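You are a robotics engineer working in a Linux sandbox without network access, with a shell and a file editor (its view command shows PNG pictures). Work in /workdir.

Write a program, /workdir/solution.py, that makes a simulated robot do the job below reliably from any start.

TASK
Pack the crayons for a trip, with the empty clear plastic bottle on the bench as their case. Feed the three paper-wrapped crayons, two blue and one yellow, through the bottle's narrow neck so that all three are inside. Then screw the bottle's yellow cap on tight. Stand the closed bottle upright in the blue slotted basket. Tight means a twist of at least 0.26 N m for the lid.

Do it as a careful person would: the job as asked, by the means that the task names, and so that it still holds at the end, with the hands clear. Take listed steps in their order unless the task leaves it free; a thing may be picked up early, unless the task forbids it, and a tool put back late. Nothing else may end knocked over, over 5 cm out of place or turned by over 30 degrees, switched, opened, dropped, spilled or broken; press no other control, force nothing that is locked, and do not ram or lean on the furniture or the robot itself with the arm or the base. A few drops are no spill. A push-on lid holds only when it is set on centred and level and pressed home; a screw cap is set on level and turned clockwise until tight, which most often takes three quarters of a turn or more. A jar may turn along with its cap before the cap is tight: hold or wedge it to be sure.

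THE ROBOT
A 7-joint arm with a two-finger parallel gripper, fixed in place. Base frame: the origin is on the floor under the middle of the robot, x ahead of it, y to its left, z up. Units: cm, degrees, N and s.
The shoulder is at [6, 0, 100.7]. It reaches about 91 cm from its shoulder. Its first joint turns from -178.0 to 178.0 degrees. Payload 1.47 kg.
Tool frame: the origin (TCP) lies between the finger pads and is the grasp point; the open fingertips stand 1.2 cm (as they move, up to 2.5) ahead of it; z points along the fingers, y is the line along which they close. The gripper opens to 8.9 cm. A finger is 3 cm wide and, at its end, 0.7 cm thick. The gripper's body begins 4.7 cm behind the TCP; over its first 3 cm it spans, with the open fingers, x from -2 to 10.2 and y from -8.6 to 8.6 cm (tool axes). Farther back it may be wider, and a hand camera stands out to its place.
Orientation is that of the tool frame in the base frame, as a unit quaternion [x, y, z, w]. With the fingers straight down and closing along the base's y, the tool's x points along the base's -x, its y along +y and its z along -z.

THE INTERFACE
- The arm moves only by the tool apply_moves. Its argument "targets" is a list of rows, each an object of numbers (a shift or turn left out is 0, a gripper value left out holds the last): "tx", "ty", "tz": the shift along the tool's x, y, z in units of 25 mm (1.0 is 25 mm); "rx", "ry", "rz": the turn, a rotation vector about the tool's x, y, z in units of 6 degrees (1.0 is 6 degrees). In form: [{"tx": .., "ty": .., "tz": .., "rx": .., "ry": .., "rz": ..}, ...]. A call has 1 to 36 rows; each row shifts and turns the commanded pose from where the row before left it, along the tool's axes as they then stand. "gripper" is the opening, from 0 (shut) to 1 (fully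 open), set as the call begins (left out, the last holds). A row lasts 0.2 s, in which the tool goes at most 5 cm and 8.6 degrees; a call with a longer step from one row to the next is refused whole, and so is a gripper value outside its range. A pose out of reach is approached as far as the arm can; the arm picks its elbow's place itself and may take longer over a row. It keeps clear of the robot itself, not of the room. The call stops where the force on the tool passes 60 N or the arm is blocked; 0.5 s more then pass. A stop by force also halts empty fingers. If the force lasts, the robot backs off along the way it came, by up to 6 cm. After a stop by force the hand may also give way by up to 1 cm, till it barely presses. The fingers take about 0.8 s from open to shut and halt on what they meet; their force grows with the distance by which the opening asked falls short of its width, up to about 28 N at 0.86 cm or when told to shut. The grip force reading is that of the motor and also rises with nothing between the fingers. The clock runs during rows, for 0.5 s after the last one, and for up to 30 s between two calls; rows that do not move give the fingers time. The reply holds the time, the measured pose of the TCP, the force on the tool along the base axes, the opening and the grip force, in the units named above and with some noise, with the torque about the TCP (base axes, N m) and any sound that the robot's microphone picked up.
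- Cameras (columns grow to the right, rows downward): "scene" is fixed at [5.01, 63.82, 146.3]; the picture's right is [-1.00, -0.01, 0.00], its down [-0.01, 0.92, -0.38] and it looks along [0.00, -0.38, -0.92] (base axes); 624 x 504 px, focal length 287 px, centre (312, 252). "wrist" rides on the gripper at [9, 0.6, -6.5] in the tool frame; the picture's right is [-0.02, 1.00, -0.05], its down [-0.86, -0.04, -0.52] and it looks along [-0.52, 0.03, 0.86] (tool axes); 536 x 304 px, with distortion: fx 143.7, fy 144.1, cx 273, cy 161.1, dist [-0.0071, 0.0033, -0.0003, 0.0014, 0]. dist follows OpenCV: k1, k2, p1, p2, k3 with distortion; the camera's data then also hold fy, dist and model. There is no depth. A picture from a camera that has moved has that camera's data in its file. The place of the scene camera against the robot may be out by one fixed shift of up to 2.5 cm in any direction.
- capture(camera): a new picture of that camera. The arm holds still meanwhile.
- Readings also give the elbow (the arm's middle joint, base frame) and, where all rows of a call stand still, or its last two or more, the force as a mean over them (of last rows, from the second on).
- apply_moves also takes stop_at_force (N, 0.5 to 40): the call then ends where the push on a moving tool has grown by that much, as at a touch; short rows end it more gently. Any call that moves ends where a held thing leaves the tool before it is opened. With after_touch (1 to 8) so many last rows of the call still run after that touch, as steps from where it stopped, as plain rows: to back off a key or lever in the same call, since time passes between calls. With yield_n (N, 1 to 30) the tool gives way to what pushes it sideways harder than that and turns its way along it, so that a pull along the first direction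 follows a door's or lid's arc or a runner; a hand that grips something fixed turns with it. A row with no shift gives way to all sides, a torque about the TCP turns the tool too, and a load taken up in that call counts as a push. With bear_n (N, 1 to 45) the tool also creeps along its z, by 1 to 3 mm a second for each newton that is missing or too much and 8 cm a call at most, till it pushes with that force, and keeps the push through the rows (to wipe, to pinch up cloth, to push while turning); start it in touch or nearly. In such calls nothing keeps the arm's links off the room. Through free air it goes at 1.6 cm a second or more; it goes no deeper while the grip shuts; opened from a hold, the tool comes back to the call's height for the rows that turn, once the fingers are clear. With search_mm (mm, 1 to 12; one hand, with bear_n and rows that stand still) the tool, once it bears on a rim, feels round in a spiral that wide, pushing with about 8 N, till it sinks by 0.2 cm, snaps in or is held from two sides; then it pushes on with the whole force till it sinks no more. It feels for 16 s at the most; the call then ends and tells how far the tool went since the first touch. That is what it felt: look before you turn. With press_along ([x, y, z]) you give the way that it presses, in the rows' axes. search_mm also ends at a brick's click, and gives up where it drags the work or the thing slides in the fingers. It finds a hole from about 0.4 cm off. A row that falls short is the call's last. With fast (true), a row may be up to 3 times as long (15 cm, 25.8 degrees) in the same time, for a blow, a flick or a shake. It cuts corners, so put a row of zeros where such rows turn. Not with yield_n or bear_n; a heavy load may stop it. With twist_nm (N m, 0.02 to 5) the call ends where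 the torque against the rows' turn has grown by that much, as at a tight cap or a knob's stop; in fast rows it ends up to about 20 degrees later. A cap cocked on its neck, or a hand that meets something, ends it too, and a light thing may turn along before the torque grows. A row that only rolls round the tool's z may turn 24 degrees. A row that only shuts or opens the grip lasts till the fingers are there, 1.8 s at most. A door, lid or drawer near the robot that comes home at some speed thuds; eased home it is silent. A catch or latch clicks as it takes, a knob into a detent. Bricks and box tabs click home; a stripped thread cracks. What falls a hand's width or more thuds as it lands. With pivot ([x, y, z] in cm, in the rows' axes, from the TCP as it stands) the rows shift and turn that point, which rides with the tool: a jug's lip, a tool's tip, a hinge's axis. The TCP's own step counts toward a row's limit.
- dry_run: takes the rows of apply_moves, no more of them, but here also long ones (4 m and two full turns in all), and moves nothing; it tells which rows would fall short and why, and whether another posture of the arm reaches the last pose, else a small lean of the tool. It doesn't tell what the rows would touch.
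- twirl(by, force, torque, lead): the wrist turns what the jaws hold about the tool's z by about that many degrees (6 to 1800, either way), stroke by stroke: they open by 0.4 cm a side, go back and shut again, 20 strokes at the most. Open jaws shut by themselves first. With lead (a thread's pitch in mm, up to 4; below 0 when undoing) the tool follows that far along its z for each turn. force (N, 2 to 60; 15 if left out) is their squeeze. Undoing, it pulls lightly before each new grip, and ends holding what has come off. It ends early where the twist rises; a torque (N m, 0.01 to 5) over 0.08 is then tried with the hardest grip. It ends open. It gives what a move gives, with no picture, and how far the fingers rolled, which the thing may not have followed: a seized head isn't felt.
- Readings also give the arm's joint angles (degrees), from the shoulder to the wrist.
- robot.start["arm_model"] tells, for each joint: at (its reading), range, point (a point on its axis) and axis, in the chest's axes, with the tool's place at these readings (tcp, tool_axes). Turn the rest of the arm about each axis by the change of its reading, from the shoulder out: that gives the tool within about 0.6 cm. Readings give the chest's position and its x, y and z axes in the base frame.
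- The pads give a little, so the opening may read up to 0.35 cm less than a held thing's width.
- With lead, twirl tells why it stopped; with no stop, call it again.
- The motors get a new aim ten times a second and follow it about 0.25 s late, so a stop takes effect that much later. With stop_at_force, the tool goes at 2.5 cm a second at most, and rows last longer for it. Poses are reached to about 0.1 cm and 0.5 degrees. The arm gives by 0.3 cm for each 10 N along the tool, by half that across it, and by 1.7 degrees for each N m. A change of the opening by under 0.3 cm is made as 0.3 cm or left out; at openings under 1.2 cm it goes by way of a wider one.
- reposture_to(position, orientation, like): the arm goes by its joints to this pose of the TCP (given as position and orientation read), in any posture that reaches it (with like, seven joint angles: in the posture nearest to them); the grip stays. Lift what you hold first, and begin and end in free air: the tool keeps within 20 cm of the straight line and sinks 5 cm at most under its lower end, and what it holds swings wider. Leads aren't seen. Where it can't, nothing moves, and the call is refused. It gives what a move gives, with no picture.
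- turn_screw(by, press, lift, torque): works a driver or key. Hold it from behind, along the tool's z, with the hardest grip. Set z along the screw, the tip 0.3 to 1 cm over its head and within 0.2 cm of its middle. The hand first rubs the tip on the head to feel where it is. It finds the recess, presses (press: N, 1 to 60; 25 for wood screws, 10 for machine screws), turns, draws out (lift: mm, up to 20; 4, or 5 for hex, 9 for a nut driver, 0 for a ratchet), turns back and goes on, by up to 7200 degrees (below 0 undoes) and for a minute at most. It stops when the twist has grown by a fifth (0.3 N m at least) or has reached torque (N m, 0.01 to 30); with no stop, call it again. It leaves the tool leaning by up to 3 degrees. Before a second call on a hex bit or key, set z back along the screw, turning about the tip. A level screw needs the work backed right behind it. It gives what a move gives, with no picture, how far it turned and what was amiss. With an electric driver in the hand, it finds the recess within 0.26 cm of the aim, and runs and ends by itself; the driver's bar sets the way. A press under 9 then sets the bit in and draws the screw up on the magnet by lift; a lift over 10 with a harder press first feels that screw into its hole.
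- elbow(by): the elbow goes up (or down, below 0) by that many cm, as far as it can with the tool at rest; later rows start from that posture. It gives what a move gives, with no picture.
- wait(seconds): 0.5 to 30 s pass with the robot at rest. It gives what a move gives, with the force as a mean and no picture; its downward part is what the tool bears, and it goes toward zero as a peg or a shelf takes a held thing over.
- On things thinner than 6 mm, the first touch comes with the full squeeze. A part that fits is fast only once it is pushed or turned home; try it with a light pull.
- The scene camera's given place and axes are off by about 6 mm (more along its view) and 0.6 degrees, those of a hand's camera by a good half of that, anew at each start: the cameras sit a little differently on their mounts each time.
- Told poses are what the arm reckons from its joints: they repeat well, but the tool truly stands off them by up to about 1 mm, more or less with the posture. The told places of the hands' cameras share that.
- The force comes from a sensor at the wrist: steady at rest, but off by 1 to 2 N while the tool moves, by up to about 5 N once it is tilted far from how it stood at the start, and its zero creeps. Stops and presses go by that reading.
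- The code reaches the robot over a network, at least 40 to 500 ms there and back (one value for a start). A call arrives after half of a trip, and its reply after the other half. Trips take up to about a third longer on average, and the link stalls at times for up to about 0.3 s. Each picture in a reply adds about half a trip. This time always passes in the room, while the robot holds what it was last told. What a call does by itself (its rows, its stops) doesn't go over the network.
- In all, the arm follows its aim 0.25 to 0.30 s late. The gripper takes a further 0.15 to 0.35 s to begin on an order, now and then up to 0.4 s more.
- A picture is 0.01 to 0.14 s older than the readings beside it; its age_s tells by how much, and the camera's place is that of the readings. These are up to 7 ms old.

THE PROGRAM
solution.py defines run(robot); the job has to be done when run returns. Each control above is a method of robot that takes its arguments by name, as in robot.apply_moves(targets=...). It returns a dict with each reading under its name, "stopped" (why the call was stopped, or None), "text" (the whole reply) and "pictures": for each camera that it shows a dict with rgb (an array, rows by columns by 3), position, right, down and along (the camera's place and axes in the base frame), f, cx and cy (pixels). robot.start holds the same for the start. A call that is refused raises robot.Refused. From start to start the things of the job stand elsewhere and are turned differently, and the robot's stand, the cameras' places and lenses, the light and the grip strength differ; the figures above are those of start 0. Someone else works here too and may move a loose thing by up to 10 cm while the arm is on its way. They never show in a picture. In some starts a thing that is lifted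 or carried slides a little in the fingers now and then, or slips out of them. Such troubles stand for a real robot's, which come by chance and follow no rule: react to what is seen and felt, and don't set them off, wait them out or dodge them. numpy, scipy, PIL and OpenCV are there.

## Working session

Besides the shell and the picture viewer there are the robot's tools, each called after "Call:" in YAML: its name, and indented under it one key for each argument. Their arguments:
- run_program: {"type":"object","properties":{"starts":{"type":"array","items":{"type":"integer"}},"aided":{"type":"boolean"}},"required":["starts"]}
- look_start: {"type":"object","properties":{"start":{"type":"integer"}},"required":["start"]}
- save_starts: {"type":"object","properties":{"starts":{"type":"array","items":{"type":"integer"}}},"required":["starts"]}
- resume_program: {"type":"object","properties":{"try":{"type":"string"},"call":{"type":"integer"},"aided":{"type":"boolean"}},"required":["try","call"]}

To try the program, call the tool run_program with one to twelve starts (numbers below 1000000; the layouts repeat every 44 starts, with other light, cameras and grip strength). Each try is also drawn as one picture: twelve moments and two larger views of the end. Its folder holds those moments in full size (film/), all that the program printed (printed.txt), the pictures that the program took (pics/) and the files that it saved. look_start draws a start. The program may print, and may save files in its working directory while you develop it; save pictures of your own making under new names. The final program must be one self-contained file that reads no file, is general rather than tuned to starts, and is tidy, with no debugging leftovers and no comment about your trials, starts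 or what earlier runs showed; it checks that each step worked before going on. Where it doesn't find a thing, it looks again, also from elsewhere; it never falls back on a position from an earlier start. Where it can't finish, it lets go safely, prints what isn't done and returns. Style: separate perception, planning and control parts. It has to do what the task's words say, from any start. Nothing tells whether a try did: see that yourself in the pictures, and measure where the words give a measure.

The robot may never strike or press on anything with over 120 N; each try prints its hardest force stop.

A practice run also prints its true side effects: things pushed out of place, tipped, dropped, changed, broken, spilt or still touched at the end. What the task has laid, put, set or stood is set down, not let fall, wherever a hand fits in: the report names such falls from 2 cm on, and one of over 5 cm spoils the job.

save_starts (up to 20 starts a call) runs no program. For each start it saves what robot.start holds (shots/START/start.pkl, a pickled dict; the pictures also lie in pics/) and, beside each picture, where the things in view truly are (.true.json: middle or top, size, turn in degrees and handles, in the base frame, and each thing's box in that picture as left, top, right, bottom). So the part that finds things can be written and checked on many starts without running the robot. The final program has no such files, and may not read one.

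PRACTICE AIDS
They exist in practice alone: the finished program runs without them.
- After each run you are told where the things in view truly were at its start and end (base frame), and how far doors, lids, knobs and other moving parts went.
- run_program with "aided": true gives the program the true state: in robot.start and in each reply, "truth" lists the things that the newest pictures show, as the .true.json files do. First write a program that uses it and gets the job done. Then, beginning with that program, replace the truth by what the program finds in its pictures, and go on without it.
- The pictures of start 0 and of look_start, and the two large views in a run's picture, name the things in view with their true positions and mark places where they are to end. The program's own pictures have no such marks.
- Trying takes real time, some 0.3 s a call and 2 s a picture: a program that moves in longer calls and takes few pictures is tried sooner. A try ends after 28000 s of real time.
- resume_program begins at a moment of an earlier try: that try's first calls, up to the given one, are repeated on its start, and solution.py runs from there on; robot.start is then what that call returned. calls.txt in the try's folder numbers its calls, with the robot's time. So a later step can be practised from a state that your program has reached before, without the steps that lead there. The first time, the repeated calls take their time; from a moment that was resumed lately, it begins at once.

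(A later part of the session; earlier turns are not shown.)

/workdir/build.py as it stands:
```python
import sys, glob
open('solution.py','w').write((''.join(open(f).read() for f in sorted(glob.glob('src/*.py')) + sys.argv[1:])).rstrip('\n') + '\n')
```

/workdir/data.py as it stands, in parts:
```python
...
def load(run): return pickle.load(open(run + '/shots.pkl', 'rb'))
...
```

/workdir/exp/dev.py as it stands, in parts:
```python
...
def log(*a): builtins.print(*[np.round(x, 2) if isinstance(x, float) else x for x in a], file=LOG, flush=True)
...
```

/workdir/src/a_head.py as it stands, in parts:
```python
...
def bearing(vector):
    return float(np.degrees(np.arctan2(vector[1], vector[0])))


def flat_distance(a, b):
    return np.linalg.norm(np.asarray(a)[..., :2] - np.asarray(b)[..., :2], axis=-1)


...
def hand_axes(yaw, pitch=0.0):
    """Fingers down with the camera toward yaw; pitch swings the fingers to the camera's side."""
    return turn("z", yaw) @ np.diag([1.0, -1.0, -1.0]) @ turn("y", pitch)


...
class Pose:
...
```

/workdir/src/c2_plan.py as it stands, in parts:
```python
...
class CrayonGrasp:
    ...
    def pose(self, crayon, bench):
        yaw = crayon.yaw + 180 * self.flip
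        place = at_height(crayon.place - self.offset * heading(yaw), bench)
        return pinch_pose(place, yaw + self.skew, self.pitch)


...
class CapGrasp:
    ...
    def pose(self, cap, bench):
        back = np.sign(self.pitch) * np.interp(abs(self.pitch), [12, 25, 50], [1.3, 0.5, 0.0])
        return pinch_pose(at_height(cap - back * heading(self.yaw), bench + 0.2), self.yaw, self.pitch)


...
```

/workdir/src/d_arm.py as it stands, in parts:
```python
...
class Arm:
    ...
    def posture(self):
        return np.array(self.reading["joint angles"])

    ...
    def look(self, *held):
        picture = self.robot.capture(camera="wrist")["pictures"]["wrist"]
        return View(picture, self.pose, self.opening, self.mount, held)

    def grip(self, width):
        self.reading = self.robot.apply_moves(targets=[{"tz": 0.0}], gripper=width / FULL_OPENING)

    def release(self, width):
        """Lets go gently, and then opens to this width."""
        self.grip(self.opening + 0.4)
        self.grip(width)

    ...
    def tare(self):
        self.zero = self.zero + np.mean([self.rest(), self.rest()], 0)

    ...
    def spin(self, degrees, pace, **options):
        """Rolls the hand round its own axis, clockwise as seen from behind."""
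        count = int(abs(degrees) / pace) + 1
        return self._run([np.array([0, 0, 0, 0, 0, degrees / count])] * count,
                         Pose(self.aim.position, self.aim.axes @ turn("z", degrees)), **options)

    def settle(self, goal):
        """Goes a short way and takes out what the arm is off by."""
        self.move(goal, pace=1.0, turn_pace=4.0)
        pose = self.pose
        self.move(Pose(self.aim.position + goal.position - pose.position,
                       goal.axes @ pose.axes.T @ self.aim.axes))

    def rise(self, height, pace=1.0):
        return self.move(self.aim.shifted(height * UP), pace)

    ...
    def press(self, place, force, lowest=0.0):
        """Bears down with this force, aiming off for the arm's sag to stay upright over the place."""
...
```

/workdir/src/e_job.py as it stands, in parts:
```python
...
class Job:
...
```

```bash
cd /workdir && cat src/b1_view.py src/b2_find.py
```

```text
# ======================================================================================
# Perception
# ======================================================================================

class View:
    """One picture of the hand's camera, with the hand's pose and opening and what it holds."""

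    def __init__(self, picture, pose, opening, mount, held=()):
        self.rgb = np.asarray(picture["rgb"], np.float32)
        self.pose, self.opening, self.mount, self.held = pose, opening, mount, held
        self.focal = np.array([picture["f"], picture.get("fy", picture["f"])])
        self.centre = np.array([picture["cx"], picture["cy"]]) - 0.5
        self.lens = np.array(picture.get("dist", np.zeros(5)), float)
        axes = np.array([picture["right"], picture["down"], picture["along"]]).T
        self.told = Pose(np.array(picture["position"]), Rotation.from_matrix(axes).as_matrix())

    @property
    def camera(self):
        """The told pose of the camera, set right by what is known of its mount's error."""
        return Pose(self.told.position + self.pose.axes @ self.mount[:3],
                    self.told.axes @ Rotation.from_rotvec(self.mount[3:], degrees=True).as_matrix())

    def project(self, points):
        local = self.camera.to_tool(points)
        x, y = np.moveaxis(local[..., :2] / np.maximum(local[..., 2:], 0.01), -1, 0)
        k1, k2, p1, p2, k3 = self.lens
        r2 = np.minimum(x * x + y * y, np.sum((self.centre / self.focal) ** 2))
        gain = 1 + r2 * (k1 + r2 * (k2 + r2 * k3)) + np.clip(2 * (p1 * y + p2 * x), -0.05, 0.05)
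        pixels = np.stack([x * gain + p2 * r2, y * gain + p1 * r2], -1) * self.focal + self.centre
        return np.where(local[..., 2:] > 0.01, np.clip(pixels, -5000, 5000), -5000)

    def rays(self, pixels):
        bent = (np.asarray(pixels, float) - self.centre) / self.focal
        straight = cv2.undistortPoints(bent.reshape(-1, 1, 2), np.eye(3), self.lens)[:, 0]
        rays = np.column_stack([straight, np.ones(len(straight))]) @ self.camera.axes.T
        return (rays / np.linalg.norm(rays, axis=1, keepdims=True)).reshape(*bent.shape[:-1], 3)

    def on_level(self, pixels, z):
        rays, eye = self.rays(pixels), self.camera.position
        return eye + rays * (z - eye[2]) / np.minimum(rays[..., 2:], -0.01)

    def sample(self, image, points):
        """The image's values where the points appear; NaN where the picture doesn't show them."""
        pixels = self.project(points).astype(np.float32)
        order = pixels.reshape(-1, 2)
        grid = np.resize(order, (len(order) // 1024 + 1, 1024, 2))
        values = cv2.remap(image, grid, None, cv2.INTER_LINEAR, borderValue=(np.nan,) * 3)
        return values.reshape(-1, *image.shape[2:])[:len(order)].reshape(
            pixels.shape[:-1] + image.shape[2:])

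    @cached_property
    def hand(self):
        mask = np.zeros(self.rgb.shape[:2], np.uint8)
        boxes = [list(product(*box)) for box in gripper_boxes(self.opening) + [-0.2, 0.2]]
        for corners in (*boxes, *self.held):
            pixels = self.project(self.pose.to_base(corners)).astype(np.int32)
            cv2.fillConvexPoly(mask, cv2.convexHull(pixels), 1)
        return mask > 0

    @cached_property
    def colour(self):
        """Lightness, yellowness and greenness on a log scale; all are 0 for the bare bench."""
        red, green, blue = np.moveaxis(np.log(self.rgb + 12), -1, 0)
        colour = np.dstack([(red + green + blue) / 3, (red + green) / 2 - blue, green - red])
        colour[self.hand] = np.nan
        samples = colour[::4, ::4][~self.hand[::4, ::4]]
        usual = np.median(samples[np.abs(samples[:, 1:]).max(1) < 0.3], 0)
        for spread in (0.15, 0.08):
            usual = np.median(samples[np.abs(samples - usual)[:, 1:].max(1) < spread], 0)
        return colour - usual

    @cached_property
    def tints(self):
        """Lightness and yellowness (blue below 0), with green things faded to shaded bench."""
        light, yellowness, greenness = np.moveaxis(self.colour, -1, 0)
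        green = np.maximum(np.minimum(greenness - 0.04, yellowness), 0)
        return np.dstack([light - (light + 0.15) * ramp(green, 0.1, 0.4),
                          yellowness - np.minimum(3 * green, np.maximum(yellowness, 0))])

    def softened(self, z):
        """This view, with its tints no sharper at that height than they would be from afar."""
        view, blur = copy(self), 0.15 * self.focal[0] / abs(self.camera.position[2] - z)
        shown = cv2.GaussianBlur(np.float32(~self.hand), (0, 0), blur)[..., None]
        view.tints = (cv2.GaussianBlur(np.nan_to_num(self.tints), (0, 0), blur)
                      / np.where(self.hand[..., None], np.float32("nan"), shown))
        return view


def calibrate_mount(views):
    """How far the camera sits off its told place, from the outline of the open fingers."""
    view = copy(views[0])
    grey = np.percentile([each.rgb.mean(2) for each in views], 75, axis=0).astype(np.float32)
    dark, light = np.percentile(grey[view.hand], 15), np.median(grey[~view.hand])
    behind = np.maximum(ndimage.maximum_filter(cv2.blur(grey, (3, 3)), 11), (dark + 2 * light) / 3)
    inside = cv2.resize((grey - dark) / (behind - dark), None, fx=4, fy=4,
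                        interpolation=cv2.INTER_CUBIC) < 0.5
    distance = ndimage.distance_transform_edt(~inside) - ndimage.distance_transform_edt(inside)
    distance = cv2.resize(distance / 4, grey.shape[::-1], interpolation=cv2.INTER_AREA)
    outline = np.vstack([np.linspace(*edge, 6) for edge in FINGER_EDGES]) + [0, view.opening / 2, 0]
    outline = view.pose.to_base(np.vstack([outline, outline * [1, -1, 1]]))

    def misfit(mount):
        view.mount = mount
        pixels = view.project(outline).T[::-1]
        return np.r_[ndimage.map_coordinates(distance, pixels, order=1, mode="nearest") / 0.5,
                     mount / 0.35]

    fits = [optimize.least_squares(misfit, [x, y, 0, 0, 0, 0], loss="soft_l1")
            for x, y in product((-0.4, 0.4), repeat=2)]
    return min(fits, key=lambda fit: fit.cost).x


@dataclass
class Sighting:
    """Where a thing seems to be, how well it matched (0 to 1) and where it was seen from."""
    place: np.ndarray
    score: float
    eye: np.ndarray
    yaw: float = 0.0
    colour: str = "yellow"


def ramp(value, low, high):
    return np.clip((value - low) / (high - low), 0, 1)


def level_grid(view, z, near=None, reach=SEARCH_REACH, step=0.25):
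    """Places on a level: those around near, or else all that the view resolves well."""
    if near is None:
        near, reach = view.camera.position, 1.1 * abs(view.camera.position[2] - z)
    return at_height(near, z) + square(reach, step)


def peaks(score, least, apart):
    score = np.nan_to_num(score)
    return (score > least) & (score == ndimage.maximum_filter(score, apart))


def spread_out(places, yaws, along, across):
    """The points at these offsets from each place, for things that point toward the yaws."""
    return (places[..., None, :] + np.ravel(along)[:, None] * heading(yaws)[..., None, :]
            + np.ravel(across)[:, None] * heading(yaws + 90)[..., None, :])


class Relief:
    """The tints on a level as seen from straight above, with only the narrow things left."""

    def __init__(self, view, grid):
        self.corner, self.step = grid[0, 0], grid[1, 0, 0] - grid[0, 0, 0]
        self.view = view.softened(self.corner[2])
        tints = view.sample(self.view.tints, grid)
        levels = np.clip(np.nan_to_num(tints) * 100 + 128.5, 0, 255).astype(np.uint8)
        ground = np.dstack([cv2.medianBlur(levels[..., index].copy(), 15) for index in (0, 1)])
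        self.tints = np.nan_to_num(tints - (np.float32(ground) - 128) / 100)

    def sample(self, points):
        cells = np.float32((points - self.corner)[..., 1::-1] / self.step)
        return cv2.remap(self.tints, cells, None, cv2.INTER_LINEAR)


class CrayonPattern:
    """How a lying crayon looks from above: two wax ends and, between them, paper in its shadow."""
    # Butt, two halves of the paper and tip: from, to, which tint tells, its grain, and a weight.
    PARTS = ((-6.0, -2.9, 1, 0.014, 0.3), (-3.7, -0.5, 0, 0.02, 0.2), (-0.9, 2.1, 0, 0.02, 0.2),
             (1.5, 6.0, 1, 0.014, 0.3))

    def __init__(self, step):
        along, across = np.meshgrid(np.arange(-56, 57) / 10, np.arange(-12, 13) / 10)
        half_width = np.interp(along, [-4.7, -4.5, 3.4, 4.5, 4.7], [-0.1, 0.4, 0.4, 0.15, -0.1])
        body = ramp(half_width - np.abs(across), -0.1, 0.1)
        wax = body * ramp(np.abs(along + 0.7), 3.4, 3.6)
        paper = (body - wax) * np.where(np.abs(along + 0.7) < 0.9, 0.6, 1.0)
        shade = cv2.GaussianBlur(body, (0, 0), 4.0)
        lightings = [tone * paper - ndimage.shift(shade, (aside, 0))
                     for tone, aside in product((0.2, 0.6, 1.0, 2.0), (-2, 0, 2))]
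        every = np.s_[::round(10 * step), ::round(10 * step)]
        self.step, self.along, self.across = step, along[every].ravel(), across[every].ravel()
        self.looks = [np.array([cv2.GaussianBlur(look, (0, 0), 2.0)[every].ravel() for look in looks])
                      for looks in (lightings, [wax])]

    @staticmethod
    def _normal(patches, grain=0.0):
        patches = patches - patches.mean(1, keepdims=True)
        return patches / np.hypot(np.linalg.norm(patches, axis=1, keepdims=True), grain)

    def match(self, relief, places, yaws, sign):
        """How well crayons of one colour (yellow 1, blue -1) that lie like this would match."""
        patches = relief.sample(spread_out(places, yaws, self.along, self.across)) * [1, sign]
        scores = 1.0
        for low, high, tint, grain, weight in self.PARTS:
            zone = (self.along > low) & (self.along < high)
            likeness = (self._normal(patches[:, zone, tint], grain / self.step)
                        @ self._normal(self.looks[tint][:, zone]).T)
            scores = scores * np.maximum(likeness.max(1), 0) ** weight
        return scores

    def refine(self, relief, place, yaw, sign):
        view, trials = relief.view, np.array([*product((0, -1, 1), repeat=3), (0, 0, 0)])
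        for step in (0.3, 0.3, 0.15, 0.1, 0.05, 0.03):
            places = place + step * (trials[:, :1] * heading(yaw)
                                     + trials[:, 1:2] * heading(yaw + 90) / 2)
            yaws = np.append(yaw + 10 * step * trials[:-1, 2], yaw + 180) % 360
            scores = self.match(relief, places, yaws, sign)
            place, yaw = places[scores.argmax()], yaws[scores.argmax()]
        paper = view.sample(view.tints, place + np.outer(np.linspace(-3, 1.6, 8), heading(yaw)))
        pale = ramp(np.abs(np.nan_to_num(paper[:, 1])).mean(), 0.5, 0.22)
        return Sighting(place, scores.max() * pale, view.camera.position, yaw,
                        "yellow" if sign > 0 else "blue")


@dataclass
class Vessel:
    """An upright round thing: the middle of its foot, and its radii at some heights above it."""
    foot: np.ndarray
    heights: tuple
    radii: tuple

    def outline(self, view):
        rims = self.foot + np.vstack([circle(r) + h * UP for h, r in zip(self.heights, self.radii)])
        ahead = view.camera.to_tool(rims)[:, 2] > 0.01
        return cv2.convexHull(view.project(rims[ahead] if ahead.any() else rims).astype(np.float32))

    def mask(self, view):
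        corners = np.round(self.outline(view) * 16).astype(np.int32)
        return cv2.fillConvexPoly(np.zeros(view.hand.shape, np.float32), corners, 1.0, shift=4)

    def distance(self, points):
        rise = points[..., 2] - self.foot[2]
        beside = flat_distance(points, self.foot) - np.interp(rise, self.heights, self.radii)
        above = rise - self.heights[-1]
        return np.where((beside > 0) & (above > 0), np.hypot(beside, above), np.maximum(beside, above))


def find_crayons(view, bench, near=None, screens=()):
    """The crayons that lie on the bench and aren't behind one of the screens."""
    grid = level_grid(view, bench + CRAYON_RADIUS, near)
    relief, rough, fine, found = Relief(view, grid), CrayonPattern(0.4), CrayonPattern(0.2), []
    hidden = sum(view.sample(screen.mask(view), grid) for screen in screens) > 0.5
    turns = np.arange(0.0, 360.0, 4.0)
    for sign in (1, -1):
        tint = cv2.GaussianBlur(np.nan_to_num(sign * relief.tints[..., 1]), (0, 0), 1.2)
        guesses = []
        for tip in grid[peaks(np.where(hidden, 0, tint), 0.035, 7)]:
            places = tip - 3.4 * heading(turns)
            scores = rough.match(relief, places, turns, sign)
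            guesses.append((scores.max(), turns[scores.argmax()], places[scores.argmax()]))
        found += [fine.refine(relief, place, yaw, sign)
                  for score, yaw, place in sorted(guesses, key=lambda guess: -guess[0])[:8] if score > 0.3]
    found = best_first(found, 0.55)
    return [seen for index, seen in enumerate(found)
            if all(crayon_distance(better, seen.place + 3.4 * heading(seen.yaw)) > 0.15
                   for better in found[:index])]


def crayon_distance(crayon, points):
    offsets, way = points - crayon.place, heading(crayon.yaw)
    along = np.clip(offsets @ way, -CRAYON_LENGTH / 2, CRAYON_LENGTH / 2)
    return np.linalg.norm(offsets - along[..., None] * way, axis=-1) - CRAYON_RADIUS


def ring_match(view, places):
    """How well the yellow ring on the bottle's neck matches at these places."""
    offsets = square(2.4, 0.15).reshape(-1, 3)
    offsets = offsets[flat_distance(offsets, 0 * UP) < 2.4]
    pattern = np.exp(-((flat_distance(offsets, 0 * UP) - RING_RADIUS) / 0.3) ** 2)
    pattern = (pattern - pattern.mean()) / np.linalg.norm(pattern - pattern.mean())
    nearer = 0.19 * heading(bearing(view.camera.position - places.mean(0)))
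    tint = np.clip(view.sample(view.tints[..., 1], places[:, None] + nearer + offsets), -0.03, 0.5)
    tint -= tint.mean(1, keepdims=True)
    return np.nan_to_num(tint @ pattern / np.hypot(np.linalg.norm(tint, axis=1), 0.7))


def find_rings(view, height, near=None):
    """The places at this height where the ring on the bottle's neck shows."""
    grid = level_grid(view, height, near, step=0.2)
    tint = np.clip(np.nan_to_num(view.sample(view.tints[..., 1], grid)), 0, 0.3)
    radii = flat_distance(square(2.4, 0.2), 0 * UP)
    pattern = np.exp(-((radii - RING_RADIUS) / 0.3) ** 2)
    response = cv2.filter2D(tint, -1, (pattern - pattern.mean()) / pattern.sum())
    found = []
    for place in grid[peaks(response, 0.03, 11)]:
        for step in (0.15, 0.05, 0.02):
            trials = place + square(2 * step, step).reshape(-1, 3)
            scores = ring_match(view, trials)
            place = trials[scores.argmax()]
        found.append(Sighting(place, scores.max(), view.camera.position))
    return sorted((seen for seen in found if seen.score > 0.5), key=lambda seen: -seen.score)


def ring_shows(view, ring):
    """Whether the near side of the ring shows at this place; it may be seen edge on."""
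    arc = 1.55 * heading(bearing(view.camera.position - ring) + np.linspace(-55, 55, 12))
    places = ring + np.array(list(product((-0.3, 0.0, 0.3), (-0.3, 0.0, 0.3), (-0.15, 0.0, 0.15, 0.3))))
    tint = np.nan_to_num(view.sample(view.tints[..., 1], places[:, None] + arc))
    return tint.min(1).max() > 0.15


@dataclass
class Patch:
    """A patch of the cap's yellow in a view, as an enlarged mask of a window of the picture."""
    view: View
    corner: np.ndarray
    mask: np.ndarray
    hue: float
    ZOOM = 4

    def middle(self, mask):
        return (np.argwhere(mask).mean(0)[::-1] + 0.5) / self.ZOOM - 0.5 + self.corner

    def match(self, shape, z):
        """Where a convex shape would be whose middle is at this height, and how well it fits."""
        place = seen = self.view.on_level(self.middle(self.mask), z)
        for _ in range(2):
            pixels = (self.view.project(place + shape) - self.corner + 0.5) * self.ZOOM
            drawn = cv2.fillConvexPoly(np.zeros(self.mask.shape, np.uint8),
                                       cv2.convexHull(pixels.astype(np.int32)), 1) > 0
            if drawn.any():
                place = place + seen - self.view.on_level(self.middle(drawn), z)
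        overlap = (drawn & self.mask).sum() / (drawn | self.mask).sum()
        return Sighting(place, overlap * ramp(self.hue, -0.75, -0.4), self.view.camera.position)


def yellow_patches(view):
    yellowness = np.maximum(np.nan_to_num(view.tints[..., 1]), 0)
    saturation = 1 - np.exp(-yellowness)
    labels, _ = ndimage.label(yellowness > np.clip(0.6 * ndimage.maximum_filter(yellowness, 9), 0.35, 0.55))
    for label, (rows, columns) in enumerate(ndimage.find_objects(labels), 1):
        top, left = max(rows.start - 5, 0), max(columns.start - 5, 0)
        window = np.s_[top:rows.stop + 5, left:columns.stop + 5]
        core = labels[window] == label
        if not 20 < core.sum() < 6000 or np.percentile(yellowness[window][core], 90) < 0.52:
            continue
        share = saturation[window] / np.median(saturation[window][core])
        share = cv2.resize(share * ndimage.binary_dilation(core, iterations=3), None, fx=Patch.ZOOM, fy=Patch.ZOOM)
        hue = np.median(view.colour[window][core][:, 2]) / np.median(yellowness[window][core])
        yield Patch(view, np.array([left, top]), share > 0.45, hue)


def drum(height):
    """The rims of an upright cylinder as wide as the cap, around its middle."""
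    return np.vstack([circle(CAP_RADIUS) + side * height / 2 * UP for side in (-1, 1)])


def best_first(sightings, least, near=None):
    return sorted((seen for seen in sightings if seen.score > least
                   and (near is None or flat_distance(seen.place, near) < SEARCH_REACH)),
                  key=lambda seen: -seen.score)


def find_caps(view, bench, near=None):
    """The yellow patches that have the outline of the cap, were it standing on the bench."""
    return best_first((patch.match(drum(CAP_HEIGHT), bench + CAP_SEEMS) for patch in yellow_patches(view)), 0.7, near)


def find_necks(view, height, capped, near=None):
    """The places of the ring at this height; with the cap on, the two are one yellow patch."""
    if not capped:
        return find_rings(view, height, near)
    found = (patch.match(drum(HEAD_HEIGHT), height + HEAD_RISE) for patch in yellow_patches(view))
    return [replace(seen, place=at_height(seen.place, height)) for seen in best_first(found, 0.7, near)]


def basket_at(place, bench, scale=1.0):
    return Vessel(at_height(place, bench), (0, scale * BASKET_HEIGHT),
                  (scale * BASKET_FOOT_RADIUS, scale * BASKET_RIM_RADIUS))


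def find_basket(views, bench, near=None):
    """The cone whose outline best covers the blue of the views, or None."""
    blues = []
    for view in views:
        _, yellowness, greenness = np.moveaxis(np.nan_to_num(view.colour), -1, 0)
        blue = ramp(cv2.blur(np.minimum(-yellowness, greenness + 0.03), (3, 3)), 0.07, 0.17)
        blues.append(np.where(view.hand, np.nan, ndimage.grey_closing(blue, 7) - 0.5))
    if near is None:
        grid = square(120.0, 1.5) + (bench + 0.8 * BASKET_HEIGHT) * UP
        votes = np.nansum([view.sample(blue, grid) for view, blue in zip(views, blues)], 0)
        near = grid.reshape(-1, 3)[ndimage.uniform_filter(votes, 9).argmax()]
    sums = [np.nan_to_num(blue).astype(np.float32).ravel() for blue in blues]

    def cover(guess):
        masks = [basket_at(guess, bench, guess[2] / 20).mask(view).ravel() for view in views]
        return [np.array([mask @ weights for mask, weights in zip(masks, image)]).sum()
                for image in (sums, map(np.abs, sums))]

    first = np.array([near[0], near[1], 20.0])
    best = optimize.minimize(lambda guess: -cover(guess)[0], first, method="Nelder-Mead", options={
        "initial_simplex": np.vstack([first, first + 2 * np.eye(3)]), "xatol": 0.15, "fatol": 50}).x
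    gain, area = cover(best)
    if gain < 0.6 * area or area < 1000 or abs(best[2] / 20 - 1) > 0.2:
        return None
    return basket_at(best, bench, max(best[2] / 20, 1.0))


def agree(one, other):
    """Whether two sightings from different places can be of the same thing."""
    return (flat_distance(one.place, other.place) < 2.2 and one.colour == other.colour
            and abs((one.yaw - other.yaw + 90) % 180 - 90) < 8)


def merge(sightings):
    """Joins what several views show into one sighting each, where their rays cross."""
    groups = []
    for seen in sorted(sightings, key=lambda seen: -seen.score):
        matching = [group for group in groups if agree(seen, group[0])
                    and all(np.any(seen.eye != member.eye) for member in group)]
        if matching:
            min(matching, key=lambda group: flat_distance(seen.place, group[0].place)).append(seen)
        else:
            groups.append([seen])
    merged = []
    for group in groups:
        best = group[0]
        normal, right = 0.002 * np.eye(3), 0.002 * best.place
        for seen in group:
            ray = (seen.place - seen.eye) / np.linalg.norm(seen.place - seen.eye)
            weight = (seen.score / best.score) ** 4 * (np.eye(3) - np.outer(ray, ray))
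            normal, right = normal + weight, right + weight @ seen.place
        score = np.average([*(seen.score for seen in group), 0.4, 0.4][:3], weights=[3, 2, 1])
        merged.append(replace(best, place=np.linalg.solve(normal, right), score=score))
    return sorted(merged, key=lambda seen: -seen.score)
```

```bash
cd /workdir && cat src/b3_map.py src/c1_kin.py src/c2_plan.py; cat lg.py
```

```text
class ClutterMap:
    """Where other things stand: the space through which hardly a view shows bare bench."""
    STEP = 1.25

    def __init__(self, views, bench, shoulder, known):
        middle = np.mean([view.camera.position for view in views], 0)
        ground = at_height(middle, bench + 1.8) + square(75.0, self.STEP)
        points = ground[:, :, None] + np.arange(19)[:, None] * self.STEP * UP
        looks, bare = np.zeros((2, *points.shape[:3]))
        for view in views:
            values = view.sample(self._bare(view), points)
            looks += np.isfinite(values)
            bare += values > 0.5
        filled = (looks > 1) & (bare < 0.2 * looks) & (flat_distance(points, shoulder) > STAND_RADIUS)
        filled = ndimage.binary_propagation(filled & (points[..., 2] < bench + 3), mask=filled)
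        for vessel in known:
            filled &= vessel.distance(points) > 2.0
        filled = np.pad(filled, ((0, 0), (0, 0), (0, 6)))
        self.corner = points[0, 0, 0]
        self.distances = (ndimage.distance_transform_edt(~filled)
                          - ndimage.distance_transform_edt(filled) + filled - 0.5) * self.STEP

    @staticmethod
    def _bare(view):
        light, yellowness, greenness = np.moveaxis(cv2.GaussianBlur(view.colour, (3, 3), 1), -1, 0)
        rough = cv2.GaussianBlur(np.abs(light - cv2.GaussianBlur(light, (7, 7), 3)), (5, 5), 2)
        bare = ((np.abs(greenness + 0.6 * yellowness) < 0.1) & (np.abs(yellowness) < 0.4)
                & (light > -0.7) & (rough < 0.035))
        return np.where(np.isnan(rough), np.nan, bare).astype(np.float32)

    def distance(self, points):
        indices = np.moveaxis((points - self.corner) / self.STEP, -1, 0)
        above = np.maximum(indices[2] - self.distances.shape[2] + 1, 0) * self.STEP
        return ndimage.map_coordinates(self.distances, indices, order=1, mode="nearest") + above


def find_bare_places(views, bench):
    """Places where the bench is bare, and how far each is from its edge or from anything on it.

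    Seen from all sides, the bench is smooth, and it is lighter and warmer in hue than the floor.
    """
    grid = at_height(np.mean([view.camera.position for view in views], 0), bench) + square(55.0, 1.0)
    colours = [view.sample(cv2.GaussianBlur(view.colour, (5, 5), 2), grid) for view in views]
    colour = np.ma.median(np.ma.masked_invalid(colours), 0).filled(-1)
    slope = np.linalg.norm([weight * ndimage.gaussian_gradient_magnitude(colour[..., index], 1.0)
                            for index, weight in enumerate((1, 2, 2))], axis=0)
    room = ndimage.distance_transform_edt((slope < 0.028) & (np.abs(colour) < [0.45, 0.2, 0.15]).all(-1))
    regions, count = ndimage.label(room > 2)
    labels, warmth = np.arange(1, count + 1), colour @ [0.3, 1.0, -1.0]
    sizes, means = np.bincount(regions.ravel())[1:], np.array(ndimage.mean(warmth, regions, labels))
    least = max([0.02, *(means[np.argsort(sizes * means)[-1:]] - 0.06)])
    bare = np.isin(regions, labels[(sizes > 150) & (means > least)])
    return np.column_stack([grid[bare], room[bare]])


@dataclass
class Scene:
    """What is known of the bench and the things on it; None for a thing that isn't found."""
    bench: float
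    bare: np.ndarray
    basket: Vessel
    ring: np.ndarray
    cap: np.ndarray
    crayons: list = ()
    clutter: ClutterMap = None

    @property
    def mouth(self):
        return self.ring + RING_DEPTH * UP

    @property
    def bottle(self):
        if self.ring is None:
            return None
        top = self.mouth[2] - self.bench
        return Vessel(at_height(self.ring, self.bench), (0, top - 6.5, top - 2, top),
                      (BOTTLE_RADIUS, BOTTLE_RADIUS, CAP_RADIUS, CAP_RADIUS))

    @property
    def vessels(self):
        return [vessel for vessel in (self.basket, self.bottle) if vessel]


def best_place(sightings):
    merged = merge(sightings)
    return merged[0].place if merged else None


def read_scene(views, shoulder, capped, bench=None):
    """Finds all the things in the views of a survey, and the bench's height unless it is given."""
    if bench is None:
        caps = merge(seen for view in views for seen in find_caps(view, BENCH_HEIGHT))
        bench = caps[0].place[2] - CAP_SEEMS if caps and caps[0].score > SURE else BENCH_HEIGHT
    ring_height = bench + BOTTLE_HEIGHT - RING_DEPTH
    ring = best_place(seen for view in views for seen in find_necks(view, ring_height, capped))
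    cap = None if capped else best_place(seen for view in views for seen in find_caps(view, bench))
    scene = Scene(bench, find_bare_places(views, bench), find_basket(views, bench), ring, cap)
    scene.clutter = ClutterMap(views, bench, shoulder, scene.vessels)
    scene.crayons = merge(seen for view in views if view.camera.position[2] < bench + 48
                          for seen in find_crayons(view, bench, screens=scene.vessels))[:6]
    return scene


# ======================================================================================
# Planning
# ======================================================================================

class Kinematics:
    """Forward and inverse kinematics of the arm, for many postures at once."""

    def __init__(self, start):
        model = start["arm_model"]
        chest, axes = np.array(start["chest position"]), np.array(start["chest axes"])
        self.rest = np.array(model["at"])
        self.low, self.high = np.array(model["range"]).T + [[6.0], [-6.0]]
        self.points = chest + np.array(model["point"]) @ axes
        self.axes = np.array(model["axis"]) @ axes
        self.tool = Pose(chest + np.array(model["tcp"]) @ axes,
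                         (np.array(model["tool_axes"]) @ axes).T)
        self.shoulder = self.points[0]

    def forward(self, postures):
        """The tool's position and axes, and a point on each joint's axis and that axis."""
        angles = np.radians(np.atleast_2d(postures) - self.rest)
        rotation, shift = Rotation.identity(len(angles)), np.zeros((len(angles), 3))
        points, axes = [], []
        for angle, point, axis in zip(angles.T, self.points, self.axes):
            points.append(rotation.apply(point) + shift)
            axes.append(rotation.apply(axis))
            rotation = rotation * Rotation.from_rotvec(angle[:, None] * axis)
            shift = points[-1] - rotation.apply(point)
        return (rotation.apply(self.tool.position) + shift, rotation.as_matrix() @ self.tool.axes,
                np.stack(points, 1), np.stack(axes, 1))

    def solve(self, poses, seeds=None):
        """Postures for the poses, elbow up unless seeds say otherwise, and which are reached."""
        places = np.array([pose.position for pose in poses])
        frames = np.array([pose.axes for pose in poses])
        postures = self._elbow_up(places, frames) if seeds is None else np.array(seeds, float)
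        home = postures.copy()
        for step in range(40):
            place, frame, points, axes = self.forward(postures)
            twist = Rotation.from_matrix(frames @ frame.transpose(0, 2, 1)).as_rotvec()
            error = np.hstack([(places - place) / 30, twist])
            jacobian = np.concatenate([np.cross(axes, place[:, None] - points) / 30, axes], 2)
            pull = np.radians(home - postures) * [0, 0, 1, 0, 0.3, 0, 0] * (0.3 if step < 25 else 0)
            rest = error - np.einsum("nji,nj->ni", jacobian, pull)
            gram = jacobian.transpose(0, 2, 1) @ jacobian + 0.003 * np.eye(6)
            change = np.degrees(pull + (jacobian @ np.linalg.solve(gram, rest[..., None]))[..., 0])
            change /= np.maximum(1, np.abs(change).max(1, keepdims=True) / 20)
            postures[:, :6] = np.clip(postures + change, self.low, self.high)[:, :6]
            postures[:, 6] += change[:, 6]
        if seeds is None:
            postures[:, 6] = (postures[:, 6] + 180) % 360 - 180
        reached = ((np.linalg.norm(error, axis=1) < 0.005)
                   & (postures[:, 6] > self.low[6]) & (postures[:, 6] < self.high[6]))
        return postures, reached

    def _elbow_up(self, places, frames):
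        wrists = places - 25 * frames[:, :, 2] - self.shoulder
        postures = np.tile([0.0, 10.0, 0.0, 95.0, 0.0, 70.0, 0.0], (len(places), 1))
        postures[:, 0] = np.degrees(np.arctan2(wrists[:, 1], wrists[:, 0]))
        left = Rotation.from_matrix(self.forward(postures)[1].transpose(0, 2, 1) @ frames).as_quat()
        postures[:, 6] = np.degrees(2 * np.arctan2(left[:, 2], left[:, 3]))
        return postures


def surface_points(boxes, spacing):
    points = []
    for box in boxes:
        steps = [np.linspace(low, high, int((high - low) / spacing) + 2) for low, high in box]
        grid = np.stack(np.meshgrid(*steps, indexing="ij"), -1).reshape(-1, 3)
        points.append(grid[np.isclose(grid[:, :, None], box).any((1, 2))])
    return np.vstack(points)


def hand_points(opening):
    """Points all over the hand in the tool frame: gripper, body, wrist, camera and fittings."""
    body = [circle(1.0, 16) * [depth, width, 0] + z * UP for z, depth, width in (
        (-5, 3.3, 5.5), (-8, 3.6, 5.6), (-12, 3.8, 5.5), (-15.5, 3.9, 5.0), (-19, 3.9, 3.9),
        (-22, 3.9, 3.9), (-25, 3.9, 3.9), (-28, 3.9, 3.9), (-31, 3.5, 3.5))]
    fittings = np.array([[(7.6, 11.6), (-1.6, 1.6), (-10.7, -6.5)],
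                         [(3.8, 8.0), (-0.5, 0.5), (-13.0, -10.5)],
                         [(-6.0, -3.7), (-1.6, 1.6), (-12.8, -9.0)],
                         [(-0.9, 0.9), (-5.6, -3.8), (-18.6, -16.5)]])
    return np.vstack([surface_points(gripper_boxes(opening), 2.9), *body,
                      surface_points(fittings, 2.9)])


@dataclass
class Option:
    """One way to do a step: the poses that the hand passes, its cost, and what it stands for."""
    poses: list
    cost: float = 0.0
    label: object = None
    way_in: list = None
    posture: np.ndarray = None


class Planner:
    """Picks the option that the arm can follow best without coming near to other things."""
    FREE_AIR = 30.0

    def __init__(self, kinematics):
        self.kinematics = kinematics

    def _rate(self, scene, options, posture, points):
        """The options that are in reach, best first, each with its cost with and without risk."""
        stages, reached, rated = [], True, []
        for poses in zip(*(option.poses for option in options)):
            postures, solved = self.kinematics.solve(poses, stages[-1] if stages else None)
            stages.append(postures)
            reached &= solved
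        for option, *postures in compress(zip(options, *stages), np.atleast_1d(reached)):
            swept, postures = np.vstack([pose.to_base(points) for pose in option.poses]), np.array(postures)
            cost = option.cost + self._strain(postures) + np.abs(postures[0] - posture).max() / 400
            rated.append((cost + self._risk(scene, swept, postures), cost, option, postures, swept))
        return sorted((row for row in rated if row[0] < 100), key=lambda row: row[0])

    def choose_path(self, scene, options, posture, points):
        """The best of options that begin where the hand is, or None."""
        rated = self._rate(scene, options, posture, points)
        return replace(rated[0][2], cost=rated[0][0]) if rated else None

    def choose(self, scene, options, posture, points):
        """The best option for a hand made of these points, or None.

        It comes with the poses that lead to it from free air, and the posture for the first.
        """
        best = Option([], 100.0)
        for least, cost, option, postures, swept in self._rate(scene, options, posture, points)[:40]:
            if least > best.cost - 0.3:
                break
            for way, entry, detour in self._ways_in(scene, option.poses[0], postures[0], points):
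                corners = [pose.to_base(points) for pose in (*way, option.poses[0])]
                passed = [swept, *np.linspace(*corners[:2], 16), *np.linspace(*corners[1:], 4)]
                total = cost + detour + self._strain(entry[None]) + self._risk(
                    scene, np.vstack(passed), np.vstack([postures, np.linspace(entry, postures[0], 4)]))
                if total < best.cost:
                    best = replace(option, cost=total, way_in=way, posture=entry)
        return best if best.poses else None

    def _ways_in(self, scene, pose, posture, points):
        """Ways down from free air, on a slant or with a last step sideways, that are in reach."""
        lowest = pose.to_base(points[points[:, 2] < FINGER_REACH + 0.1])[:, 2].min()
        rise = max(scene.bench + self.FREE_AIR - lowest, 0)
        inward = heading(bearing(self.kinematics.shoulder - pose.position))
        backward = -at_height(pose.axes[:, 2], 0)
        bends = [(slant, 0 * UP) for slant in (0 * UP, 0.3 * inward, 0.6 * inward, 0.5 * backward,
                                               1.2 * backward)]
        bends += [(0 * UP, step * way) for step, way in product((3.0, 8.0), heading(YAWS[::3]))]
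        ways = [[pose.shifted(step + rise * (UP + slant)), pose.shifted(step)] for slant, step in bends]
        detours = [np.linalg.norm(slant) + np.linalg.norm(step) / 8 for slant, step in bends]
        entries, reached = self.kinematics.solve([way[0] for way in ways], [posture] * len(ways))
        return compress(zip(ways, entries, detours), reached)

    def _strain(self, postures):
        """A cost for postures near a joint's limit, or with a straight elbow or wrist."""
        spare = np.minimum(postures - self.kinematics.low, self.kinematics.high - postures).min(1)
        return (2 * ramp(spare, 15, 0) + 2 * ramp(postures[:, 3], 45, 15)
                + 6 * ramp(np.abs(postures[:, 5]), 25, 5)).max()

    def _risk(self, scene, points, postures):
        """A cost for coming near to things with these points and the forearm; 100 for a touch."""
        joints = self.kinematics.forward(postures)[2]
        forearm = np.linspace(joints[:, 3], joints[:, 5], 8).reshape(-1, 3)

        def gap(thing, of=points):
            return min(thing.distance(of).min(), thing.distance(forearm).min() - FOREARM_RADIUS)

        risk = 100 * (min(points[:, 2].min() + 0.1, forearm[:, 2].min() - FOREARM_RADIUS) < scene.bench)
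        links = np.vstack([forearm, (joints[:, 1] + joints[:, 3]) / 2])
        stand = min(flat_distance(links, STAND_POLE).min() - FOREARM_RADIUS,
                    flat_distance(points, STAND_POLE).min() - 2,
                    flat_distance(points, self.kinematics.shoulder).min() - COLUMN_RADIUS - 3)
        risk += np.interp(stand, [0.0, 2.0, 6.0], [100, 5, 0])
        if scene.bottle:
            risk += np.interp(gap(scene.bottle), [0.3, 1.0, 2.0, 5.0], [100, 8, 2, 0])
        if scene.basket:
            risk += np.interp(gap(scene.basket), [0.0, 0.6, 1.5, 4.0], [100, 6, 1, 0])
        high = points[:, 2] > scene.bench + 7
        risk += np.interp(gap(scene.clutter, points[high]), [-3.0, -1.0, 1.0, 4.0], [100, 12, 2, 0])
        low = points[~high]
        if len(low):
            risk += 8 * ramp(scene.clutter.distance(low), 1.0, -2.0).max() ** 2
            gaps = [crayon_distance(seen, low).min() for seen in scene.crayons if seen.score > SURE]
            if scene.cap is not None:
                gaps.append(np.linalg.norm(low - scene.cap, axis=1).min() - CAP_RADIUS)
            risk += 6 * ramp(min(gaps, default=1.0), 0.9, 0.2)
        return risk

    def waypoints(self, scene, posture, option, points, straight):
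        """Poses and postures for a swing to the entry, raised wherever the hand would dip.

        A straight swing keeps what the hand carries over the bench.
        """
        count = int(np.abs(option.posture - posture)[:6].max() / (35 if straight else 50)) + 2
        postures = np.linspace(posture, option.posture, count + 1)
        places, frames = self.kinematics.forward(postures)[:2]
        line = np.linspace(places[0], places[-1], count + 1) if straight else places
        poses = [Pose(*pose) for pose in zip(line, frames)][1:-1]
        poses = [pose.shifted(max(scene.bench + self.FREE_AIR - pose.to_base(points)[:, 2].min(), 0) * UP)
                 for pose in poses]
        needed = np.linalg.norm([pose.position for pose in poses] - places[1:-1], axis=1) > 1.5
        postures, reached = self.kinematics.solve(poses, postures[1:-1])
        return [*compress(zip(poses, postures), reached & needed), (option.way_in[0], option.posture)]


def survey_poses(shoulder, shift):
    """Poses high over the bench from which the camera looks down on all that is in reach."""
    arcs = ((46.0, 124.0, 25.0, np.linspace(102, -23, 6)), (36.0, 108.0, 20.0, np.linspace(-15, 100, 6)),
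            (62.0, 108.0, 30.0, np.linspace(103, -11, 7)))
    return [Pose(at_height(shoulder + (radius + abs(shift) / 2) * heading(azimuth + shift), height),
                 hand_axes(azimuth + 3 * shift, pitch))
            for radius, height, pitch, azimuths in arcs for azimuth in azimuths]


YAWS = np.arange(0.0, 360.0, 15.0)
HOVER = 4.0


def pinch_pose(place, yaw, pitch):
    """The pose in which the lowest edge or corner of the fingers is at this place."""
    corner = np.array([-FINGER_HALF_WIDTH * np.sign(pitch), 0.0, FINGER_REACH])
    return Pose.placing(corner, place, hand_axes(yaw, pitch))


@dataclass
class CrayonGrasp:
    """A pinch behind a crayon's middle, with the fingers leaning toward its free end."""
    flip: int
    pitch: float
    offset: float
    skew: float

    @property
    def final(self):
        """Whether the crayon can go into the bottle from this hold, or has to be laid down again."""
        return abs(self.skew) <= 20 and self.pitch >= 20 and self.offset > 1

    @property
    def cost(self):
        return (abs(self.pitch - 35) / 15 + abs(self.offset - 2.0) / 2 + 0.3 * self.flip
                + abs(self.skew) / 8 + (0 if self.final else 4))

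    def pose(self, crayon, bench):
        yaw = crayon.yaw + 180 * self.flip
        place = at_height(crayon.place - self.offset * heading(yaw), bench)
        return pinch_pose(place, yaw + self.skew, self.pitch)


@dataclass
class CapGrasp:
    """A pinch across the cap; it can be screwed on only from a hold straight from above."""
    yaw: float
    pitch: float

    @property
    def final(self):
        return self.pitch == 0

    @property
    def cost(self):
        return 0 if self.final else 4 + abs(self.pitch) / 50

    def pose(self, cap, bench):
        back = np.sign(self.pitch) * np.interp(abs(self.pitch), [12, 25, 50], [1.3, 0.5, 0.0])
        return pinch_pose(at_height(cap - back * heading(self.yaw), bench + 0.2), self.yaw, self.pitch)


CRAYON_GRASPS = [CrayonGrasp(flip, pitch, offset, skew) for flip, pitch, offset, skew in product(
    (0, 1), (0.0, 12.0, 25.0, 35.0, 45.0, 55.0), (2.0, 0.0, -2.0), (0, -20, 20, -40, 40, -60, 60))]
CAP_GRASPS = [CapGrasp(*angles) for angles in product(YAWS, (0.0, -6.0, 6.0, -12.0, 12.0, 25.0, 38.0, 50.0))]


def free_spots(scene, shoulder, near):
    """Roomy places on the bench, in easy reach and best near this place, with their costs."""
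    places, bare = scene.bare[:, :3], scene.bare[:, 3]
    room = [scene.clutter.distance(places + 2 * UP) + 3, scene.clutter.distance(places + 16 * UP)]
    room += [vessel.distance(places + 14 * UP) for vessel in scene.vessels]
    room += [crayon_distance(seen, places) for seen in scene.crayons if seen.score > SURE]
    room += [] if scene.cap is None else [flat_distance(places, scene.cap) - 3]
    costs = (np.interp(bare, [2, 4, 6], [8, 1.5, 0]) + np.interp(np.min(room, 0), [3, 8, 14], [30, 4, 0])
             + np.interp(flat_distance(places, shoulder), [25, 39, 47, 60, 90], [10, 0, 0, 10, 60])
             + flat_distance(places, near) / 15)
    spots = []
    for place, cost in zip(places[np.argsort(costs)], np.sort(costs)):
        if len(spots) < 10 and all(flat_distance(place, other) > 3.5 for other, _ in spots):
            spots.append((place, cost))
    return spots


def stow_paths(scene, shoulder, pose, foot):
    """Paths for a bottle that hangs from the hand: up, over the basket's rim and down inside.

    High up the arm doesn't reach far, so there the hand leans back and the foot swings out.
    """
    def standing(place, height, lean):
        axes = hand_axes(bearing(place - shoulder), lean)
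        return Pose.placing(foot, at_height(place, scene.bench + height), axes)

    basket, options = scene.basket, []
    for above, lean, inward in product((3.0, 6.0), (8.0, 14.0, 20.0, 26.0, 32.0), (0.0, 1.0, 2.0)):
        goal = basket.foot - inward * heading(bearing(basket.foot - shoulder))
        height = basket.heights[-1] + above
        corners = [standing(pose.to_base(foot), height, min(lean, 14.0)), standing(goal, height, lean),
                   standing(goal, 2.0, 0.0)]
        poses = [*poses_between(pose, corners[0], 5)[1:], *poses_between(*corners[:2], 9)[1:],
                 *poses_between(*corners[1:], 4)[1:]]
        options.append(Option(poses, above / 10 + lean / 15 + inward, corners))
    return options


def poses_between(first, last, count):
    twist = Rotation.from_matrix(first.axes.T @ last.axes).as_rotvec()
    return [Pose(first.position + share * (last.position - first.position),
                 first.axes @ Rotation.from_rotvec(share * twist).as_matrix())
            for share in np.linspace(0, 1, count)]


"""lg.py RUNGLOB [regex] [maxlines] : compact view of dev logs"""
import sys, glob, re
pat = sys.argv[2] if len(sys.argv) > 2 and sys.argv[2] else r'^(SETBACK|REFUSED|Traceback|\w*Error|END|TIGHT|NOTE)'
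n = int(sys.argv[3]) if len(sys.argv) > 3 else 12
w = int(sys.argv[4]) if len(sys.argv) > 4 else 150
for r in sorted(glob.glob('runs/' + sys.argv[1] + ('' if 'start' in sys.argv[1] else '_*')), key=lambda s: (s[:8], int(s.split('start')[1]))):
    L = [l.rstrip() for l in open(r + '/log.txt') if re.search(pat, l)]
    if L: print('==', r[5:], len(L))
    for l in L[:n]:
        l = re.sub(r'np\.float\d+\(([^)]*)\)', r'\1', l).replace('the force on the tool changed by as much as was asked', 'force').replace('; the commanded pose now', '|').split('| lie')[0]
        print(re.sub(r'\s+', ' ', l).replace('>move', '').replace('array', '')[:w])
```

```bash
cd /workdir && ls -t exp | head -8; cat exp/$(ls -t exp | head -1); echo ------; python3 lg.py 033 "^[A-Z]" 60 170; ls runs/033_start6; cat runs/031_start6/printed.txt | head -20
```

```text
tight3.py
t_cray.py
mkset.py
t_cap.py
tight2.py
pinch2.py
pinch.py
skip.py

def _run(robot):
    job = Job(robot); arm = job.arm; axis = arm.pose.position; arm.zero = np.array([0.7, 0.01])
    def truth():
        arm.look(); d = {t['name']: t['yaw'] for t in SPY.truth if t['name'] in ('water bottle', 'lid') and flat_distance(t['centre'], arm.pose.position) < 5}
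        return d['water bottle'], (d['lid'] - d['water bottle']) % 360
    def turn_(tag, P, deg=30, pace=3.0, **kw):
        ok = arm.press(axis, P); t0 = arm.load[1]; r = arm.spin(deg, pace, **kw)
        log('NOTE', tag, ok, r, kw, 't0 %.2f' % t0, arm.load, truth())
    def creep(P, step, n):
        arm.press(axis, P); out = []
        for _ in range(n): arm.spin(step, 3.0); out.append(arm.load[1])
        log('NOTE creep', P, step, np.array(out), arm.load[0], truth())
    log('NOTE', truth())
    turn_('tight', 26)
    for P in (5, 9, 14, 20, 26): turn_('undo', P, -15)
    for P in (16, 26, 38):
        for thr in (0.1, 0.18, 0.26, 0.34):
            turn_('tight', P, 70); turn_('undo', 40, -15, 1.5, twist_nm=thr)
            if arm.posture[6] > 80: arm.press(axis, 2); arm.release(4.6); arm.spin(-240, 22); arm.settle(Pose(axis, arm.aim.axes)); arm.grip(0)
    arm.press(axis, 2); arm.release(4.6); arm.rise(4)
------
== 033_start6 31
NOTE (27.0, 155.0)
NOTE tight True True {} t0 -0.01 [25.8 0.15] (-2.0, 155.0)
NOTE undo True True {} t0 -0.01 [ 4.6 -0.02] (14.0, 154.0)
NOTE undo True True {} t0 0.02 [ 9.1 -0.03] (16.0, 167.0)
NOTE undo True True {} t0 0.00 [15.2 -0.02] (17.0, 181.0)
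NOTE undo True True {} t0 0.00 [18.5 -0.02] (17.0, 196.0)
NOTE undo True True {} t0 0.01 [-0.3 0. ] (32.0, 196.0)
NOTE tight True True {} t0 0.00 [17.3 0.01] (-37.0, 195.0)
NOTE undo True False {'twist_nm': 0.1} t0 0.00 [ 2.4 -0.01] (-29.0, 195.0)
NOTE tight True True {} t0 -0.02 [16.3 0.01] (-98.0, 195.0)
NOTE undo True True {'twist_nm': 0.18} t0 0.01 [40.6 -0.03] (-79.0, 191.0)
NOTE tight True True {} t0 -0.03 [16.9 0.02] (-147.0, 189.0)
NOTE undo True True {'twist_nm': 0.26} t0 0.06 [41.3 0.03] (-128.0, 187.0)
NOTE tight True True {} t0 -0.03 [11.9 0.01] (166.0, 183.0)
NOTE undo True True {'twist_nm': 0.34} t0 -0.02 [43.4 -0.08] (-180.0, 184.0)
NOTE tight True True {} t0 0.05 [24.8 0.06] (111.0, 180.0)
NOTE undo True False {'twist_nm': 0.1} t0 0.07 [2.5 0.01] (109.0, 181.0)
NOTE tight True True {} t0 -0.02 [21.5 0.09] (66.0, 155.0)
NOTE undo True True {'twist_nm': 0.18} t0 0.00 [40.4 -0.09] (73.0, 162.0)
NOTE tight True True {} t0 -0.01 [24.7 0.06] (12.0, 154.0)
NOTE undo True True {'twist_nm': 0.26} t0 0.01 [39.3 -0.05] (17.0, 164.0)
NOTE tight True True {} t0 0.03 [25.9 0.2] (-43.0, 154.0)
NOTE undo True True {'twist_nm': 0.34} t0 0.01 [40.3 -0.04] (-40.0, 165.0)
NOTE tight True True {} t0 0.04 [37.7 0.19] (-99.0, 154.0)
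NOTE undo True False {'twist_nm': 0.1} t0 -0.02 [1.6 0. ] (-100.0, 156.0)
NOTE tight True True {} t0 0.01 [37.5 0.19] (-167.0, 154.0)
NOTE undo True True {'twist_nm': 0.18} t0 -0.02 [39.6 -0.04] (-162.0, 164.0)
NOTE tight True True {} t0 0.01 [37.9 0.21] (138.0, 155.0)
NOTE undo True True {'twist_nm': 0.26} t0 0.01 [39.6 -0.04] (142.0, 165.0)
NOTE tight True True {} t0 0.02 [37.4 0.24] (83.0, 154.0)
NOTE undo True True {'twist_nm': 0.34} t0 0.00 [39.6 -0.04] (86.0, 166.0)
calls.txt
film
film.png
log.txt
pics
printed.txt
shots.pkl
solution.py
```

```bash
cd /workdir && cat > exp/tight4.py <<'EOF'

def _run(robot):
    job = Job(robot); arm = job.arm; axis = arm.pose.position; arm.zero = np.array([0.7, 0.01])
    def truth():
        arm.look(); d = {t['name']: t['yaw'] for t in SPY.truth if t['name'] in ('water bottle', 'lid') and flat_distance(t['centre'], arm.pose.position) < 5}
        return d['water bottle'], (d['lid'] - d['water bottle']) % 360
    def regrip():
        arm.press(axis, 2); arm.release(4.6); arm.spin(-(arm.posture[6] + 140), 22); arm.settle(Pose(axis, hand_axes(bearing(arm.aim.axes[:, 0])))); arm.tare(); arm.grip(0)
    regrip()
    for P in (3, 14, 26):
        for pace in (1.5, 4, 10, 22):
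            out = []
            for thr in (0.08, 0.14, 0.2, 0.26, 0.32, 0.4, 0.5):
                if P > 20 and thr < 0.14: continue
                if arm.posture[6] > 60: regrip()
                arm.press(axis, P); j = arm.posture[6]; t0 = arm.load[1]
                arm.spin(max(15, 4 * pace - 1), pace, twist_nm=thr)
                out.append('%.2f%s t0 %.2f %d° %.2f' % (thr, '!' if arm.twisted else '-', t0, arm.posture[6] - j, arm.load[1]))
                if not arm.twisted: break
            log('NOTE', P, pace, out[-2:], truth())
    arm.press(axis, 2); arm.release(4.6); arm.rise(4)
EOF
python3 build.py exp/dev.py exp/tight4.py
```

```text
(no output)
```

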